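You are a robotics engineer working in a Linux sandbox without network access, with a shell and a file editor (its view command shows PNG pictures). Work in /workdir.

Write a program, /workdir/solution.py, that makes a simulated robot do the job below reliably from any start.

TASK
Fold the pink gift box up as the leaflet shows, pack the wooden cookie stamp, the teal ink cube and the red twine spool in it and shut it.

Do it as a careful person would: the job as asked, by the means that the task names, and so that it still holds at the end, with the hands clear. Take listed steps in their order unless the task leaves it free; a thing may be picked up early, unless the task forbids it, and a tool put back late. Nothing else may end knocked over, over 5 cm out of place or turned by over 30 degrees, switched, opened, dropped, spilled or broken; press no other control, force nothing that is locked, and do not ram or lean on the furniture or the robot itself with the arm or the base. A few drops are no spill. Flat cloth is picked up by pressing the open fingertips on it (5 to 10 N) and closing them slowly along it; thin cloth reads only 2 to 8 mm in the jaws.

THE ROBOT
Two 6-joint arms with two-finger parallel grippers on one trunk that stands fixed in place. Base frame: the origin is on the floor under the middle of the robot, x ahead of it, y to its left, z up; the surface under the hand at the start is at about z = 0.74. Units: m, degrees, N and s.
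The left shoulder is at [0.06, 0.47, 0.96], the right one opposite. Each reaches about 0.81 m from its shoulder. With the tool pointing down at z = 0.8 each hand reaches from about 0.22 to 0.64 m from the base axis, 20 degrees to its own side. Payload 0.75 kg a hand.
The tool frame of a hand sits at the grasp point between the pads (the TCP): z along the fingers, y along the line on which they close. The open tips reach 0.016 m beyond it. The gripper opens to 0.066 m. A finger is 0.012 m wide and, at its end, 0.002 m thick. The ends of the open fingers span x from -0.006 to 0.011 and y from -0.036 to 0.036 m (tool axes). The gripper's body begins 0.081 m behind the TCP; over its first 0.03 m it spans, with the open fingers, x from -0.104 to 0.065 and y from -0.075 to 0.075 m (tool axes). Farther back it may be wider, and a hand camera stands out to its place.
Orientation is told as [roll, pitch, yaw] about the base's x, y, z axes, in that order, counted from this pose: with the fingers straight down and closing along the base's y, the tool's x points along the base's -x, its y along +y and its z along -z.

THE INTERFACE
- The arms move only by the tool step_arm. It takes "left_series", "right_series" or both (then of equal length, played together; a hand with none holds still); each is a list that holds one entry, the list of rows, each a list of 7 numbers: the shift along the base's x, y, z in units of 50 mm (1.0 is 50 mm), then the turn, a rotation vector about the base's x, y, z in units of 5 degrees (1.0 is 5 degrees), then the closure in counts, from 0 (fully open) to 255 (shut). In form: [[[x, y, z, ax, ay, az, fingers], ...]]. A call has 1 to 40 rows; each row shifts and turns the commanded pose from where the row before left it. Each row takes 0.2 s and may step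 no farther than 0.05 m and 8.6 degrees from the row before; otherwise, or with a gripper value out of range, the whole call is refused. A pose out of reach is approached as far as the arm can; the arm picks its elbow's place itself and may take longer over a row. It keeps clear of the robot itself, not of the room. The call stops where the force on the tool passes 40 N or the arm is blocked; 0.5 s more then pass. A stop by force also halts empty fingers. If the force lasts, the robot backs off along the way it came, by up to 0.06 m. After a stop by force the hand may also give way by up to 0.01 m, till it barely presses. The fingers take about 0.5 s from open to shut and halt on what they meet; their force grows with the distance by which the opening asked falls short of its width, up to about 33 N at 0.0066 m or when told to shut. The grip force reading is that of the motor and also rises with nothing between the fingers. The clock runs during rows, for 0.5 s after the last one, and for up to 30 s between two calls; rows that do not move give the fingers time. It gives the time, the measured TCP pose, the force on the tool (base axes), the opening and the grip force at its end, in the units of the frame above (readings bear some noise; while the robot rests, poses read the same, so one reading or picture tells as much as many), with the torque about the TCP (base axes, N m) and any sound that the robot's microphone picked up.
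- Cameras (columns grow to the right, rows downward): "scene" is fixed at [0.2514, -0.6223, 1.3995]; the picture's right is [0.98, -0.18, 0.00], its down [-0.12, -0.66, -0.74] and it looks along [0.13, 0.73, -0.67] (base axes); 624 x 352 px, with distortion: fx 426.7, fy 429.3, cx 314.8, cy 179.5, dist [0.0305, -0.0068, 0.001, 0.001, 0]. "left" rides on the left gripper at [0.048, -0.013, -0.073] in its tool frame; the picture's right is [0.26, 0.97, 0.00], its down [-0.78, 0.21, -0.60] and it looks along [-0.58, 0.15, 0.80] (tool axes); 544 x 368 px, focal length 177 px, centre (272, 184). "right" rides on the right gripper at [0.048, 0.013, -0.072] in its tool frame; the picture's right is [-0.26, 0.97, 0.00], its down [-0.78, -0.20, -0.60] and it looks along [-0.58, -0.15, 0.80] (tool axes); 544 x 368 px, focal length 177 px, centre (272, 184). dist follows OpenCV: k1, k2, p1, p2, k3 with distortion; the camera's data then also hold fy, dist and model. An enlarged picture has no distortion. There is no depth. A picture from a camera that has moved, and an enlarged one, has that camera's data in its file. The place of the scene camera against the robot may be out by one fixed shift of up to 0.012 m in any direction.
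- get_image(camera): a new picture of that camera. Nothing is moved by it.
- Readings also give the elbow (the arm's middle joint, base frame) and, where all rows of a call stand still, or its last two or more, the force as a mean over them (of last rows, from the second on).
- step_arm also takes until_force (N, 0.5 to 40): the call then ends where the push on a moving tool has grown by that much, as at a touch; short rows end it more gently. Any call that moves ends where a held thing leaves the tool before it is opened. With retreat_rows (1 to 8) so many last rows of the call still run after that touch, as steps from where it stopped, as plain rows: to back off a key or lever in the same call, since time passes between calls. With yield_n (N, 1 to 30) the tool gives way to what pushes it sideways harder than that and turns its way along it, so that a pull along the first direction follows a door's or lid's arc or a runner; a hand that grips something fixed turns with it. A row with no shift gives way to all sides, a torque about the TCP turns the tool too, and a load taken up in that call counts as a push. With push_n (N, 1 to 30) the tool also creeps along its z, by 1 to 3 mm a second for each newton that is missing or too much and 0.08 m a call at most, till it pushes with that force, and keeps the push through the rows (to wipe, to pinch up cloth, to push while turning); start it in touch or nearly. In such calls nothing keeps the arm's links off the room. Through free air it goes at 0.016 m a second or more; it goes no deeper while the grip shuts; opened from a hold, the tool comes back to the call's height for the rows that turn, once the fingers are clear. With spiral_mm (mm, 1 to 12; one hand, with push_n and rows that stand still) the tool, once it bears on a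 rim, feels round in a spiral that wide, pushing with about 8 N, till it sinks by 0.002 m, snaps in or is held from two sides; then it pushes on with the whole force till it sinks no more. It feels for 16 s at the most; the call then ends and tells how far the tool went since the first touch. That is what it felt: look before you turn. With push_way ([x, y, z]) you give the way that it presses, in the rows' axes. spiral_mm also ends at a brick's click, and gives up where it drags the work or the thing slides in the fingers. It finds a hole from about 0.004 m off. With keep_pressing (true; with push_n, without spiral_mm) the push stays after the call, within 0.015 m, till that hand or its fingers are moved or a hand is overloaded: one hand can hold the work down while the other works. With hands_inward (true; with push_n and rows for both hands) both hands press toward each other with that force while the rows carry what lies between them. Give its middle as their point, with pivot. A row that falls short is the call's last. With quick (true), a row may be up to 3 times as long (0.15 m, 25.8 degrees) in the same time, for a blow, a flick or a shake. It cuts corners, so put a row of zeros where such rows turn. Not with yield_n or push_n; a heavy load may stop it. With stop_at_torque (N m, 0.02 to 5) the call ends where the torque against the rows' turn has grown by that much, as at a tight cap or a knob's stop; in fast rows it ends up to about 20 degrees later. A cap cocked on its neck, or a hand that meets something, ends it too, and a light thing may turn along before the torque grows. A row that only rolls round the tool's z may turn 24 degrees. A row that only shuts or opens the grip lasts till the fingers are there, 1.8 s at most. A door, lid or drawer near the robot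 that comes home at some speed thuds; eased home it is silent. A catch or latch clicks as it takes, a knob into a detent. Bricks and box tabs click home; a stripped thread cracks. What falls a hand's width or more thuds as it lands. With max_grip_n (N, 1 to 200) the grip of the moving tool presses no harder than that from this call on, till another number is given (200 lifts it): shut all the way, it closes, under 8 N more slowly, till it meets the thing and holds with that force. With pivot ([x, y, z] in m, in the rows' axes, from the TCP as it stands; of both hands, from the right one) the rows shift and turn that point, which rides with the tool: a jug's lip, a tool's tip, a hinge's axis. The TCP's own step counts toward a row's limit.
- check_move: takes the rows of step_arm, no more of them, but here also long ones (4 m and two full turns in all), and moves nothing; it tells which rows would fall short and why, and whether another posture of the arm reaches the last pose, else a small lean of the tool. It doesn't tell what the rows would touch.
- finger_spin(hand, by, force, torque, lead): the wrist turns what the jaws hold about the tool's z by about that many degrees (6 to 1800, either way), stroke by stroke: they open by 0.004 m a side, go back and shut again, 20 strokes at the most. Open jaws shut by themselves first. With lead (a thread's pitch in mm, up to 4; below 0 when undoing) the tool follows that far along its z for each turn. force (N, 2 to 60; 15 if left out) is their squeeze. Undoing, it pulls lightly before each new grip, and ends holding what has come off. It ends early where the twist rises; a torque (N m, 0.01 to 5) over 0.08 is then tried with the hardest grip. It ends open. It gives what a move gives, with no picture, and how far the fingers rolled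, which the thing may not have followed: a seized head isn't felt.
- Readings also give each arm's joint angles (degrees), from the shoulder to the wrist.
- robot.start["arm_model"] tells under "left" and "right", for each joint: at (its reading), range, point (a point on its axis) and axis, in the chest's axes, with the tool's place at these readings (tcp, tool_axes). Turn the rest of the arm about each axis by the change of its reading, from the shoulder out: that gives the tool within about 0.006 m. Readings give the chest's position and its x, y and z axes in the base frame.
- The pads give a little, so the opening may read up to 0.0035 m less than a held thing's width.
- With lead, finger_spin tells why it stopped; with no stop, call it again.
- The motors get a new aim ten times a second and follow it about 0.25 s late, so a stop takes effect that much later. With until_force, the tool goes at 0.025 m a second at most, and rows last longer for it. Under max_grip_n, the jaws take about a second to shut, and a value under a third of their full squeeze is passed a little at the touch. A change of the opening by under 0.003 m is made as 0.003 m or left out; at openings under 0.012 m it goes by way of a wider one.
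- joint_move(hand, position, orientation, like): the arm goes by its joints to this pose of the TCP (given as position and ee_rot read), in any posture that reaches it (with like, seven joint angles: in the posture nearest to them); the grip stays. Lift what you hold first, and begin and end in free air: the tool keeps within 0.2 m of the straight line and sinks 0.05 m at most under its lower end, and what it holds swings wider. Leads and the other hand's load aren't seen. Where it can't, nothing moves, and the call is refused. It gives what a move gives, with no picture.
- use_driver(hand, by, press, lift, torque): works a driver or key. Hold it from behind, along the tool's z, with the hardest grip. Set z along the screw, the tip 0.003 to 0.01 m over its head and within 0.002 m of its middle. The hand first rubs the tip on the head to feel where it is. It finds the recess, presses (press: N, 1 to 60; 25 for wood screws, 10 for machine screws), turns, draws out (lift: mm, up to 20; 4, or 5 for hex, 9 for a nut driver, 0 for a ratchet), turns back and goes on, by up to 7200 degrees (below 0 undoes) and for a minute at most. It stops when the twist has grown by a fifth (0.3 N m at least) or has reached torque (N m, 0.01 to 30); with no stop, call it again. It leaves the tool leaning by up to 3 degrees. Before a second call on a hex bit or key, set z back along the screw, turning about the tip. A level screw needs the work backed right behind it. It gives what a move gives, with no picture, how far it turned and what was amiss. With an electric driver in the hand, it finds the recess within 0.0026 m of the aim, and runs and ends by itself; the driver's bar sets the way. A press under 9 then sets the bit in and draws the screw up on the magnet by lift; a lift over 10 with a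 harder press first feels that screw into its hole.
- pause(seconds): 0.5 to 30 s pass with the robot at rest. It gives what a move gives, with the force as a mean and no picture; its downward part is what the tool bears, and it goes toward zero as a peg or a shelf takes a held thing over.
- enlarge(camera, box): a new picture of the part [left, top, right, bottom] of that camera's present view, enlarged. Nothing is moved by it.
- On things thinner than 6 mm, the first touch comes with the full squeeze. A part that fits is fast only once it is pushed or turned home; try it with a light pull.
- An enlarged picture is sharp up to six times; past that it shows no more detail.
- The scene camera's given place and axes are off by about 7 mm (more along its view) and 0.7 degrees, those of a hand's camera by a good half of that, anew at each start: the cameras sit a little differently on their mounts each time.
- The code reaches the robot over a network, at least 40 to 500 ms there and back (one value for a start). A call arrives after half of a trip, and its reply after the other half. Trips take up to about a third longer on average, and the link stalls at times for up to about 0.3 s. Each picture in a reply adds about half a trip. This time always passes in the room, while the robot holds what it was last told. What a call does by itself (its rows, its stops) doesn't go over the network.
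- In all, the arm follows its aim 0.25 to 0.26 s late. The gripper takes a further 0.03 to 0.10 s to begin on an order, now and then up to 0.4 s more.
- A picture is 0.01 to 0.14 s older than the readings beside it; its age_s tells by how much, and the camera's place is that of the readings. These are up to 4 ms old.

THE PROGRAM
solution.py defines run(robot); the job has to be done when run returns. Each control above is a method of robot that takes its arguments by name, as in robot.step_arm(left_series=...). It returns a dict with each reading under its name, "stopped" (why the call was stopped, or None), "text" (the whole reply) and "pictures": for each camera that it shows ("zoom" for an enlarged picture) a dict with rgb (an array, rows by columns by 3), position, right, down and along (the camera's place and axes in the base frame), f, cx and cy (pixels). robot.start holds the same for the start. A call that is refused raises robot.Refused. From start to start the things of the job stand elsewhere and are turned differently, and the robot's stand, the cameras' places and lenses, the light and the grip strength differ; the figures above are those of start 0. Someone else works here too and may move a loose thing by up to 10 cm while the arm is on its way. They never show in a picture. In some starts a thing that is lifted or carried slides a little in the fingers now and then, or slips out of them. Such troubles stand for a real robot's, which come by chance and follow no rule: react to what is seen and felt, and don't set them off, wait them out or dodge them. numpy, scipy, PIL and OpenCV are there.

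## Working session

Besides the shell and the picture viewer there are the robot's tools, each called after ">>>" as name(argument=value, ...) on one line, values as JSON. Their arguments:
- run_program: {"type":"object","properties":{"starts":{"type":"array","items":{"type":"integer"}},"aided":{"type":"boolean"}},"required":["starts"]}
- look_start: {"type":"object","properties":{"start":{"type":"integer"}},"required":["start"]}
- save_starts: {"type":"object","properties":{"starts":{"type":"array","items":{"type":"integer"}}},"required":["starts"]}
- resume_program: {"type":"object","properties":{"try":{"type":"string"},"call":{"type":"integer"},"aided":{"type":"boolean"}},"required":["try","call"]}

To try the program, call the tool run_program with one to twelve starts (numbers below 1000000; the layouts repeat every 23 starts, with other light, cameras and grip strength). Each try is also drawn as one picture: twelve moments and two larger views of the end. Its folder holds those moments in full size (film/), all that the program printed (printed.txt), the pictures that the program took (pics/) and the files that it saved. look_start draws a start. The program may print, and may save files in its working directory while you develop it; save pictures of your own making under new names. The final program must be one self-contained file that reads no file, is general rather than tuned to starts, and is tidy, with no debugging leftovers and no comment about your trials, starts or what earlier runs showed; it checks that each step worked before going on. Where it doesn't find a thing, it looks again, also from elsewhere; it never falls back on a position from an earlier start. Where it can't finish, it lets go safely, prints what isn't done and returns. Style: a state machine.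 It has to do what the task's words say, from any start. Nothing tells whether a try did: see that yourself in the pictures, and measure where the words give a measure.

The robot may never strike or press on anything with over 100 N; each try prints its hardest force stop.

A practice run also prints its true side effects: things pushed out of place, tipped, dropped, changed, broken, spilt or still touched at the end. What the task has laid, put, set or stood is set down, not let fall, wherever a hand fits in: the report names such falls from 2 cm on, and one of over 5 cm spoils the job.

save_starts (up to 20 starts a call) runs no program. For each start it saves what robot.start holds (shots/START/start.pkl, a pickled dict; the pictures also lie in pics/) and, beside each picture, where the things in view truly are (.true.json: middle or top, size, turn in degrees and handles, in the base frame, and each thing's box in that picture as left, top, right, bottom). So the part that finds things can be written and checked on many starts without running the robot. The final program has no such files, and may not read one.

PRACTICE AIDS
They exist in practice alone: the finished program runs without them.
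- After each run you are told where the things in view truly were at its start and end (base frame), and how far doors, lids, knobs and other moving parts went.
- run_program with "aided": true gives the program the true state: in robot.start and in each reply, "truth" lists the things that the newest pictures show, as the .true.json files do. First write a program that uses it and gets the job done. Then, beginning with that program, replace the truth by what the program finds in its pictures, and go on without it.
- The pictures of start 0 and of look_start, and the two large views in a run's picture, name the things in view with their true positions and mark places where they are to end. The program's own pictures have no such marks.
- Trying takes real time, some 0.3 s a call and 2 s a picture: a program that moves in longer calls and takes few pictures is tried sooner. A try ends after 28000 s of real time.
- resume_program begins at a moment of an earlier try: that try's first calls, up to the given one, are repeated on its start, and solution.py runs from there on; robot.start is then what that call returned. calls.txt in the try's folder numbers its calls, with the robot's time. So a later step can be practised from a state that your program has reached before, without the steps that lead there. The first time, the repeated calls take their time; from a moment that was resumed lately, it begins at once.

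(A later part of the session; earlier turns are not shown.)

View /workdir/tmp/a.png

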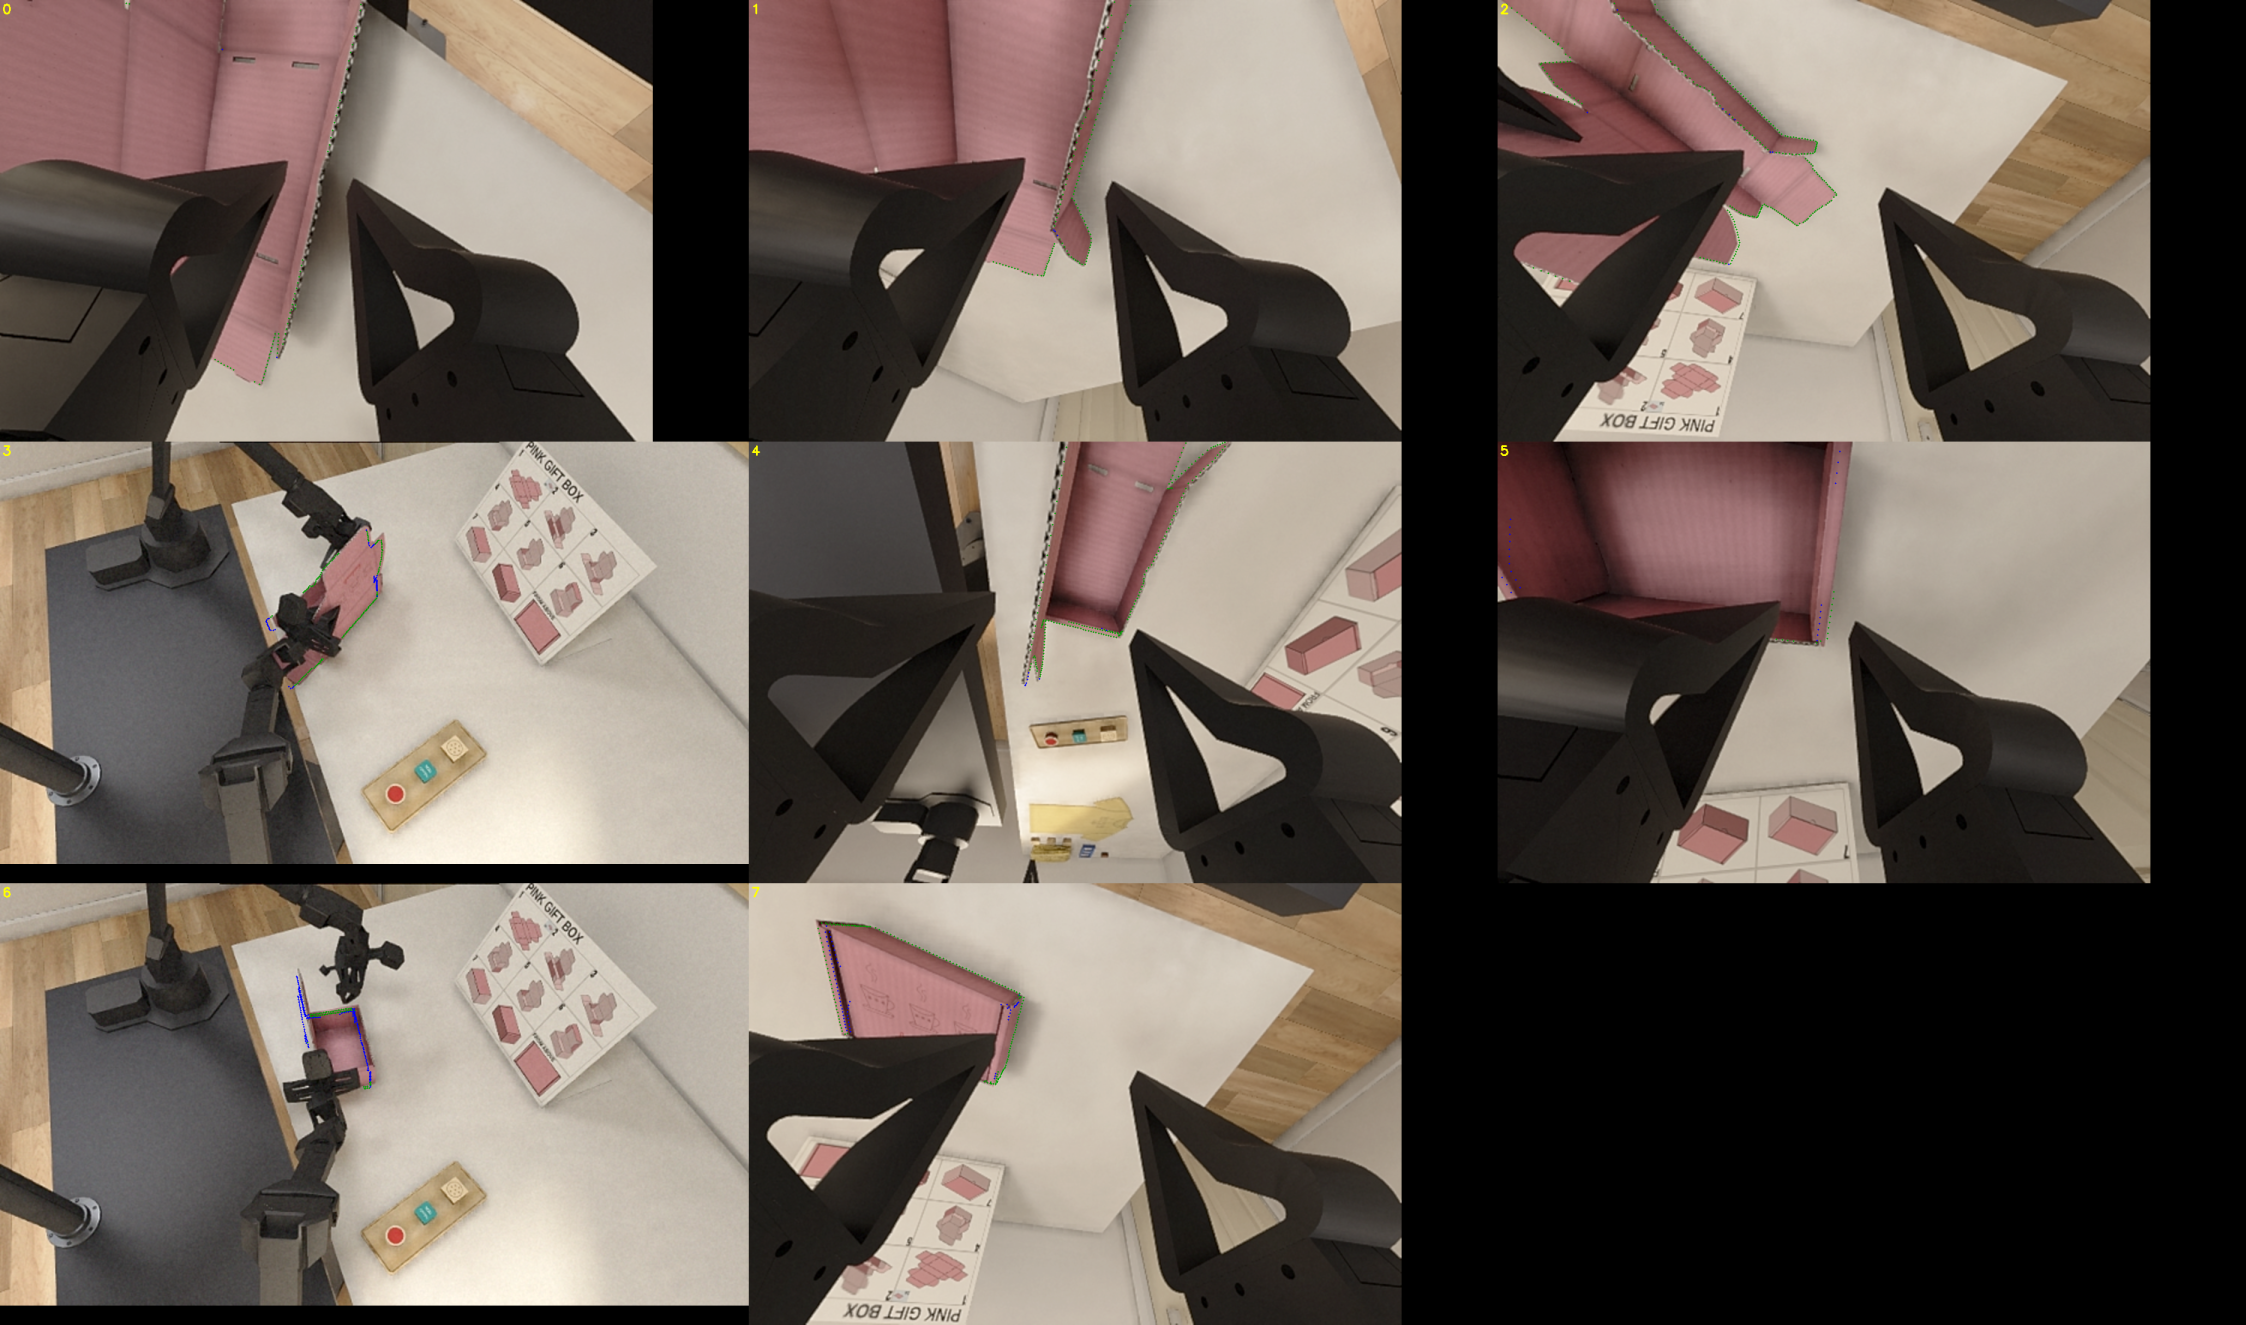

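```bash
cd /workdir && wc -l src/*.py dev/*.py && cat src/a_geometry.py src/b_arm.py src/c_blank.py
```

```text
   85 src/a_geometry.py
  160 src/b_arm.py
  124 src/c_blank.py
  242 src/d_vision.py
  254 src/e_motion.py
  521 src/f_moves.py
    7 dev/at.py
    8 dev/calls.py
   14 dev/contact.py
   34 dev/dry.py
  157 dev/dv.py
    8 dev/errs.py
   86 dev/geo.py
   84 dev/lab.py
    7 dev/parts.py
    7 dev/show.py
   41 dev/stations.py
   44 dev/vis0.py
   27 dev/vt.py
 1910 total
import re
import time
from itertools import product
from typing import NamedTuple

import cv2
import numpy as np
from scipy.ndimage import map_coordinates
from scipy.spatial.distance import cdist
from scipy.spatial.transform import Rotation

MM = 0.001
TABLE = 0.74
CARD = 0.003
SIDES = ("left", "right")
X, Y, Z = np.eye(3)
DOWN = np.diag([-1.0, 1.0, -1.0])          # tool axes with the fingers straight down
TIP = np.array([0.0025, 0.0, 0.016])       # middle of the fingertips in the tool frame
OPEN_GAP = 0.066
STAND = (0.15, 0.83)                       # front edge and top of the plate that the arms stand on
GUARD = 0.022                              # the arms refuse to come nearer to it


def unit(v):
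    v = np.asarray(v, float)
    return v / np.linalg.norm(v)


def cross(a, b):
    a, b = np.asarray(a, float), np.asarray(b, float)
    return a[..., [1, 2, 0]] * b[..., [2, 0, 1]] - a[..., [2, 0, 1]] * b[..., [1, 2, 0]]


def rotation(v):
    """Matrix of a rotation vector."""
    x, y, z = v
    angle = (x * x + y * y + z * z) ** 0.5
    if angle < 1e-12:
        return np.eye(3)
    k = np.array([[0, -z, y], [z, 0, -x], [-y, x, 0]]) / angle
    return np.eye(3) + np.sin(angle) * k + (1 - np.cos(angle)) * k @ k


def turn(axis, degrees):
    return rotation(np.asarray(axis, float) * np.radians(degrees))


def rotvec(matrix):
    return Rotation.from_matrix(matrix).as_rotvec()


def frame(position=(0, 0, 0), axes=None):
    t = np.eye(4)
    t[:3, 3] = position
    if axes is not None:
        t[:3, :3] = axes
    return t


def apply(t, points):
    return np.asarray(points, float) @ t[:3, :3].T + t[:3, 3]


def inverse(t):
    return frame(-t[:3, :3].T @ t[:3, 3], t[:3, :3].T)


def blend(a, b, share):
    step = rotvec(b[:3, :3] @ a[:3, :3].T)
    return frame(a[:3, 3] + share * (b[:3, 3] - a[:3, 3]), rotation(share * step) @ a[:3, :3])


def apart(a, b):
    """Distance (m) and angle (degrees) between two frames."""
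    cosine = (np.trace(a[:3, :3].T @ b[:3, :3]) - 1) / 2
    return np.linalg.norm(a[:3, 3] - b[:3, 3]), np.degrees(np.arccos(np.clip(cosine, -1, 1)))


def tool_axes(along, closing):
    """Tool axes with the fingers pointing along one direction and closing near another."""
    z = unit(along)
    y = unit(closing - np.dot(closing, z) * z)
    return np.column_stack([cross(y, z), y, z])


def discomfort(margins):
    """Cost of margins that are ample at 1 and used up at 0."""
    return float((np.maximum(1 - np.array(margins), 0) ** 2).sum())


class Chain:
    """Kinematics of one arm, up to the middle of its fingertips."""

    JOINTS = [0, 1, 3, 4, 5, 6]

    def __init__(self, start, side):
        model = start["arm_model"][side]
        chest = np.array(start["chest position"])
        self.rest = np.radians(model["at"])[self.JOINTS]
        self.limits = np.radians(model["range"])[self.JOINTS]
        self.points = np.array(model["point"])[self.JOINTS] + chest
        self.axes = np.array([unit(model["axis"][j]) for j in self.JOINTS])
        axes = Rotation.from_matrix(np.array(model["tool_axes"]).T).as_matrix()
        self.tip = frame(np.array(model["tcp"]) + chest, axes) @ frame(TIP)
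        self.upright = self.links(np.zeros(6))

    def links(self, q):
        """Tip frame, and each joint's point and axis."""
        r, t = np.eye(3), np.zeros(3)
        points, axes = np.empty((6, 3)), np.empty((6, 3))
        for j in range(6):
            points[j], axes[j] = r @ self.points[j] + t, r @ self.axes[j]
            r = r @ rotation(self.axes[j] * (q[j] - self.rest[j]))
            t = points[j] - r @ self.points[j]
        return frame(t, r) @ self.tip, points, axes

    def forward(self, q):
        return self.links(q)[0]

    def jacobian(self, q):
        pose, points, axes = self.links(q)
        return pose, np.vstack([cross(axes, pose[:3, 3] - points).T, axes.T])

    def droop(self, q):
        """How far the arm's own weight pulls each joint past its command."""
        pose, points, axes = self.links(q)
        weights = [(1, 0.79, 0.3 * points[1] + 0.7 * points[2]), (2, 0.32, (points[2] + points[3]) / 2),
                   (3, 0.41, (points[3] + points[4]) / 2), (4, 0.12, points[4]),
                   (5, 0.6, apply(pose, [-0.015, 0, -0.115]))]
        torque = sum(cross(at - points, -9.81 * mass * Z) * (np.arange(6) <= last)[:, None]
                     for last, mass, at in weights)
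        return (torque * axes).sum(1) * np.radians([0, 0.145, 0.19, 0.8, 0.8, 0])

    def solve(self, goal, q):
        """Joint angles nearest to q for a tip frame, and what is still missing (m)."""
        weights = np.array([1, 1, 1, 0.3, 0.3, 0.3])
        for _ in range(40):
            pose, jac = self.jacobian(q)
            miss = np.r_[goal[:3, 3] - pose[:3, 3], rotvec(goal[:3, :3] @ pose[:3, :3].T)] * weights
            if np.abs(miss).max() < 5e-6:
                break
            jac = jac * weights[:, None]
            step = np.linalg.solve(jac.T @ jac + 1e-5 * np.eye(6), jac.T @ miss)
            q = np.clip(q + step * min(1, 0.4 / np.abs(step).max()), *self.limits.T)
        return q, np.linalg.norm(miss)

    def postures(self, poses):
        """Joint angles along some tip frames, and how badly the arm likes them (0 at best, 1 and more at a limit)."""
        poses = np.array(poses)
        tip, points, axes = self.upright
        upper, fore = points[2] - points[1], points[4] - points[2]
        a, b = np.linalg.norm(upper), np.linalg.norm(fore)
        reach = (poses @ np.r_[apply(inverse(tip), points[4]), 1])[:, :3] - points[1]
        d = np.linalg.norm(reach, axis=1)
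        swing, slope = np.arctan2(reach[:, 1], reach[:, 0]), np.arccos(reach[:, 2] / d)
        shoulder = slope - np.arccos(np.clip((a * a + d * d - b * b) / (2 * a * d), -1, 1))
        forearm = slope + np.arccos(np.clip((b * b + d * d - a * a) / (2 * b * d), -1, 1))
        shoulder -= np.arctan2(upper[0], upper[2])
        wrist = Rotation.from_euler("ZY", np.c_[swing, forearm]).inv() * Rotation.from_matrix(
            poses[:, :3, :3] @ tip[:3, :3].T)
        q = np.c_[swing, shoulder, forearm - shoulder, wrist.as_euler("ZYZ")]
        options = []
        for flip in (0, 1):
            option = q * [1, 1, 1, 1, 1 - 2 * flip, 1] + flip * np.pi * np.array([0, 0, 0, 1, 0, 1])
            rolls = np.unwrap(option[:, [3, 5]], axis=0)
            option[:, [3, 5]] = rolls - 2 * np.pi * np.round((rolls.max(0) + rolls.min(0)) / (4 * np.pi))
            option *= axes.sum(1).round()
            slack = np.degrees(np.minimum(option - self.limits[:, 0], self.limits[:, 1] - option)).min()
            whirl = np.degrees(np.abs(np.diff(option[:, 3]))).max(initial=0)
            ease = [(0.6 - d.max()) / 0.09, (d.min() - 0.17) / 0.08, slack / 15, 1.4 - whirl / 50,
                    0.3 + np.degrees(np.abs(option[:, 4])).min() / 30]
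            options.append((discomfort(ease) + 0.01 * np.abs(option[:, 3]).mean(), option))
        return min(options, key=lambda pair: pair[0])


class Arm:
    """One arm: its calibration, its commanded pose and the play of its joints."""

    FRICTION = np.radians([0.2, 0.58, 0.45, 0.15, 0.1, 0.22])
    STIFFNESS = np.array([100, 390, 300, 60, 70, 20])

    def __init__(self, start, side):
        self.side = side
        self.chain = Chain(start, side)
        self.offset = np.zeros(6)              # true joint angles less the readings
        self.mount = np.zeros(6)               # shift and turn of the camera on its mount
        self.read(start)
        self.command = frame(self.chain.forward(self.q - self.chain.droop(self.q))[:3, 3], DOWN)
        self.sag = np.zeros(6)                 # lead of the command that the model misses
        self.sense = np.zeros(6)               # which way each joint last went
        self.aim = self.q + self.offset
        self.strain = np.zeros(6)
        self.push = np.zeros(3)
        self.grip = 0
        self.astray = False                    # a stop has made the command uncertain

    def read(self, reply):
        angles = Rotation.from_euler("xyz", reply[self.side + "_ee_rot"], degrees=True)
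        self.reading = frame(reply[self.side + "_position"], angles.as_matrix() @ DOWN) @ frame(TIP)
        coarse = np.radians(reply[self.side + "_joint angles"])[Chain.JOINTS]
        pose, jac = self.chain.jacobian(coarse)
        miss = self.reading[:3, 3] - pose[:3, 3]
        self.q = coarse + jac[:3].T @ np.linalg.solve(jac[:3] @ jac[:3].T + 1e-4 * np.eye(3), miss)
        self.gap = reply[self.side + "_finger_gap"]
        self.force = np.array(reply[self.side + "_ft_force"])

    @property
    def rest_pose(self):
        return frame([0.3, 0.4 if self.side == "left" else -0.3, 0.98], DOWN)

    @property
    def pose(self):
        """Where the fingertips truly are."""
        return self.chain.forward(self.q + self.offset)

    @property
    def target(self):
        """Where the fingertips were last sent."""
        return self.chain.forward(self.aim)

    def row(self, aim, grip, push):
        """The step_arm row for these true joint angles, this closure and this force on the work."""
        strain = self.chain.jacobian(aim)[1][:3].T @ push / self.STIFFNESS
        moved = aim + strain - self.aim - self.strain
        self.sense = np.clip(self.sense + moved / np.radians(0.06), -1, 1)
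        self.aim, self.strain, self.grip, self.push = aim, strain, grip, push
        lead = self.sag + strain + self.sense * self.FRICTION - self.chain.droop(aim)
        goal = self.chain.forward(aim - self.offset + lead)
        old, new = self.command @ frame(-TIP), goal @ frame(-TIP)
        self.command = goal
        shift = (new[:3, 3] - old[:3, 3]) / 0.05
        spin = np.degrees(rotvec(new[:3, :3] @ old[:3, :3].T)) / 5
        return [float(v) for v in np.r_[shift, spin]] + [int(round(grip))]

    def learn_sag(self, share):
        """After a move through free air, take up what the joints still lack."""
        self.sag = np.clip(self.sag + share * (self.aim - self.offset - self.q), -0.015, 0.015)

    def restart(self, sunk):
        """After a stop the command is the pose of that moment, from which the arm has sunk by a share of its droop."""
        self.command = self.chain.forward(self.q - sunk * self.chain.droop(self.q))
        self.aim, self.astray = self.q + self.offset, True
        self.sense, self.strain, self.push = np.zeros(6), np.zeros(6), np.zeros(3)


def mirrored(half):
    return half + [(x, -y) for x, y in half[::-1] if y != 0]


HALF_OUTLINE = [
    (-111.8, 0), (-113.1, 5), (-116.8, 8.6), (-121.7, 9.8), (-121.7, 90), (-119.5, 90), (-118.2, 120),
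    (-104, 145), (-66.3, 145), (-61.5, 140.5), (-61, 93), (-59.5, 95), (-59.8, 157.5), (-56, 157.5),
    (-53.3, 224), (-42.5, 224), (-40, 226.6), (-22, 226.6), (-19.5, 224), (19.5, 224), (22, 226.6),
    (40, 226.6), (42.5, 224), (53.3, 224), (56, 157.5), (59.8, 157.5), (59.5, 95), (61, 93),
    (61.5, 140.5), (66.3, 145), (104, 145), (118.2, 120), (119.5, 92), (122, 90), (124.5, 84),
    (126.5, 93), (130, 100.8), (140.4, 113.6), (154.3, 125.3), (172.5, 137), (211, 137), (230, 84),
    (238, 84), (238, 78.7), (272, 78.7), (282, 77), (290, 71), (294, 63), (295, 55), (295, 0)]
OUTLINE = np.array(mirrored(HALF_OUTLINE)) * MM


def lying(x, y, yaw):
    """Frame of a thing that lies on the table."""
    return frame([x, y, TABLE], rotation([0, 0, yaw]))


def side_panels(side, s):
    """The panels on one side of the blank: parent, a point of the crease, outward heading, corners."""
    ear = [(61, 90), (61.5, 140.5), (66.3, 145), (104, 145), (118.2, 120), (119.5, 90)]
    wing = [(124.5, 82.5), (126.5, 93), (130, 100.8), (140.4, 113.6), (154.3, 125.3), (172.5, 137),
            (211, 137), (230, 82.5)]
    panels = {
        "front ear": ("front", (-90, 90), [(-x, y) for x, y in ear]),
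        "back ear": ("back", (90, 90), ear),
        "outer": ("base", (0, 93.3), [(-59.7, 93.3), (-59.7, 156.4), (59.7, 156.4), (59.7, 93.3)]),
        "top": (side + " outer", (0, 156.4), [(-56, 156.4), (-56, 163), (56, 163), (56, 156.4)]),
        "inner": (side + " top", (0, 163), [(-56, 163), (-53.3, 224), (53.3, 224), (56, 163)]),
        "wing": ("lid", (180, 82.5), wing)}
    return {f"{side} {name}": (parent, (x, s * y), 90 * s, [(u, s * v) for u, v in corners])
            for name, (parent, (x, y), corners) in panels.items()}


PANELS = {
    "base": (None, (0, 0), 0, mirrored([(-59, 93.3), (59, 93.3)])),
    "front": ("base", (-59, 0), 180, mirrored([(-121.7, 90), (-59, 90)])),
    "back": ("base", (59, 0), 0, mirrored([(59, 90), (122, 90)])),
    "lid": ("back", (122, 0), 0, mirrored([(122, 82.5), (237, 82.5)])),
    "tuck": ("lid", (237, 0), 0, mirrored([(237, 78.7)] + HALF_OUTLINE[-6:-1])),
    **side_panels("left", 1), **side_panels("right", -1)}


def borders(corners):
    """Outward normals and distances of a convex panel's edges."""
    corners = np.array(corners) * MM
    normals = (np.roll(corners, -1, 0) - corners)[:, ::-1] * [1, -1]
    normals /= np.linalg.norm(normals, axis=1, keepdims=True)
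    normals *= np.sign(((corners - corners.mean(0)) * normals).sum(1))[:, None]
    return normals, (corners * normals).sum(1)


BORDERS = {name: borders(panel[3]) for name, panel in PANELS.items()}


def family(name):
    """A panel and all that hang on it."""
    return [name] + [kin for child, panel in PANELS.items() if panel[0] == name for kin in family(child)]


class Carton:
    """The box as far as it is folded: its place on the table and the angle of every crease."""

    def __init__(self, place, angles=None):
        self.place = np.array(place, float)
        self.angles = {name: 0.0 for name in PANELS} | (angles or {})
        self.frames = {}

    def bent(self, angles):
        return Carton(self.place, self.angles | angles)

    @property
    def base(self):
        return lying(*self.place)

    def crease(self, name):
        """Frame on a panel's crease, fixed to its parent: x outward, z to the inside of the fold."""
        parent, (x, y), heading, _ = PANELS[name]
        return self.panel(parent) @ frame([x * MM, y * MM, 0], turn(Z, heading))

    def flap(self, name):
        """The crease's frame, turned with the panel."""
        return self.crease(name) @ frame(axes=turn(Y, -self.angles[name]))

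    def panel(self, name):
        """Frame that takes a panel's points from the middle plane of the flat blank to their place."""
        parent, (x, y), heading, _ = PANELS[name]
        if parent is None:
            return self.base @ frame([0, 0, CARD / 2])
        if name not in self.frames:
            self.frames[name] = self.flap(name) @ inverse(frame([x * MM, y * MM, 0], turn(Z, heading)))
        return self.frames[name]

    def beside(self, name, points):
        """How far points lie beyond a panel's border, and how far to the inside of its middle plane."""
        local = apply(inverse(self.panel(name)), points)
        normals, distances = BORDERS[name]
        return (local[..., :2] @ normals.T - distances).max(-1), local[..., 2]


def rim_samples(step=0.004):
    """Points on the cut edges and creases of the flat blank: their panels, places, outward normals, and which are cut."""
    def between(a, b):
        count = int(np.linalg.norm(b - a) / step)
        return [np.r_[a + (k + 0.5) / count * (b - a), 0] for k in range(count)]

    flat, samples = Carton((0, 0, 0)), []
    for a, b in zip(OUTLINE, np.roll(OUTLINE, -1, 0)):
        for point in between(a, b):
            owner = np.argmin([flat.beside(name, point)[0] for name in PANELS])
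            samples.append((owner, point, cross(Z, unit(np.r_[b - a, 0])), True))
    for owner, (name, (parent, spot, heading, corners)) in enumerate(PANELS.items()):
        if parent:
            outward = turn(Z, heading) @ X
            ends = sorted(np.array(corners) * MM, key=lambda corner: corner @ outward[:2])[:2]
            for point, s in product(between(*ends), (1, -1)):
                point = point + (np.r_[spot, 0] * MM - point) @ outward * outward
                samples.append((owner, point, s * outward, False))
    return [np.array(column) for column in zip(*samples)]


RIM_PANELS, RIM_POINTS, RIM_NORMALS, RIM_CUT = rim_samples()
```

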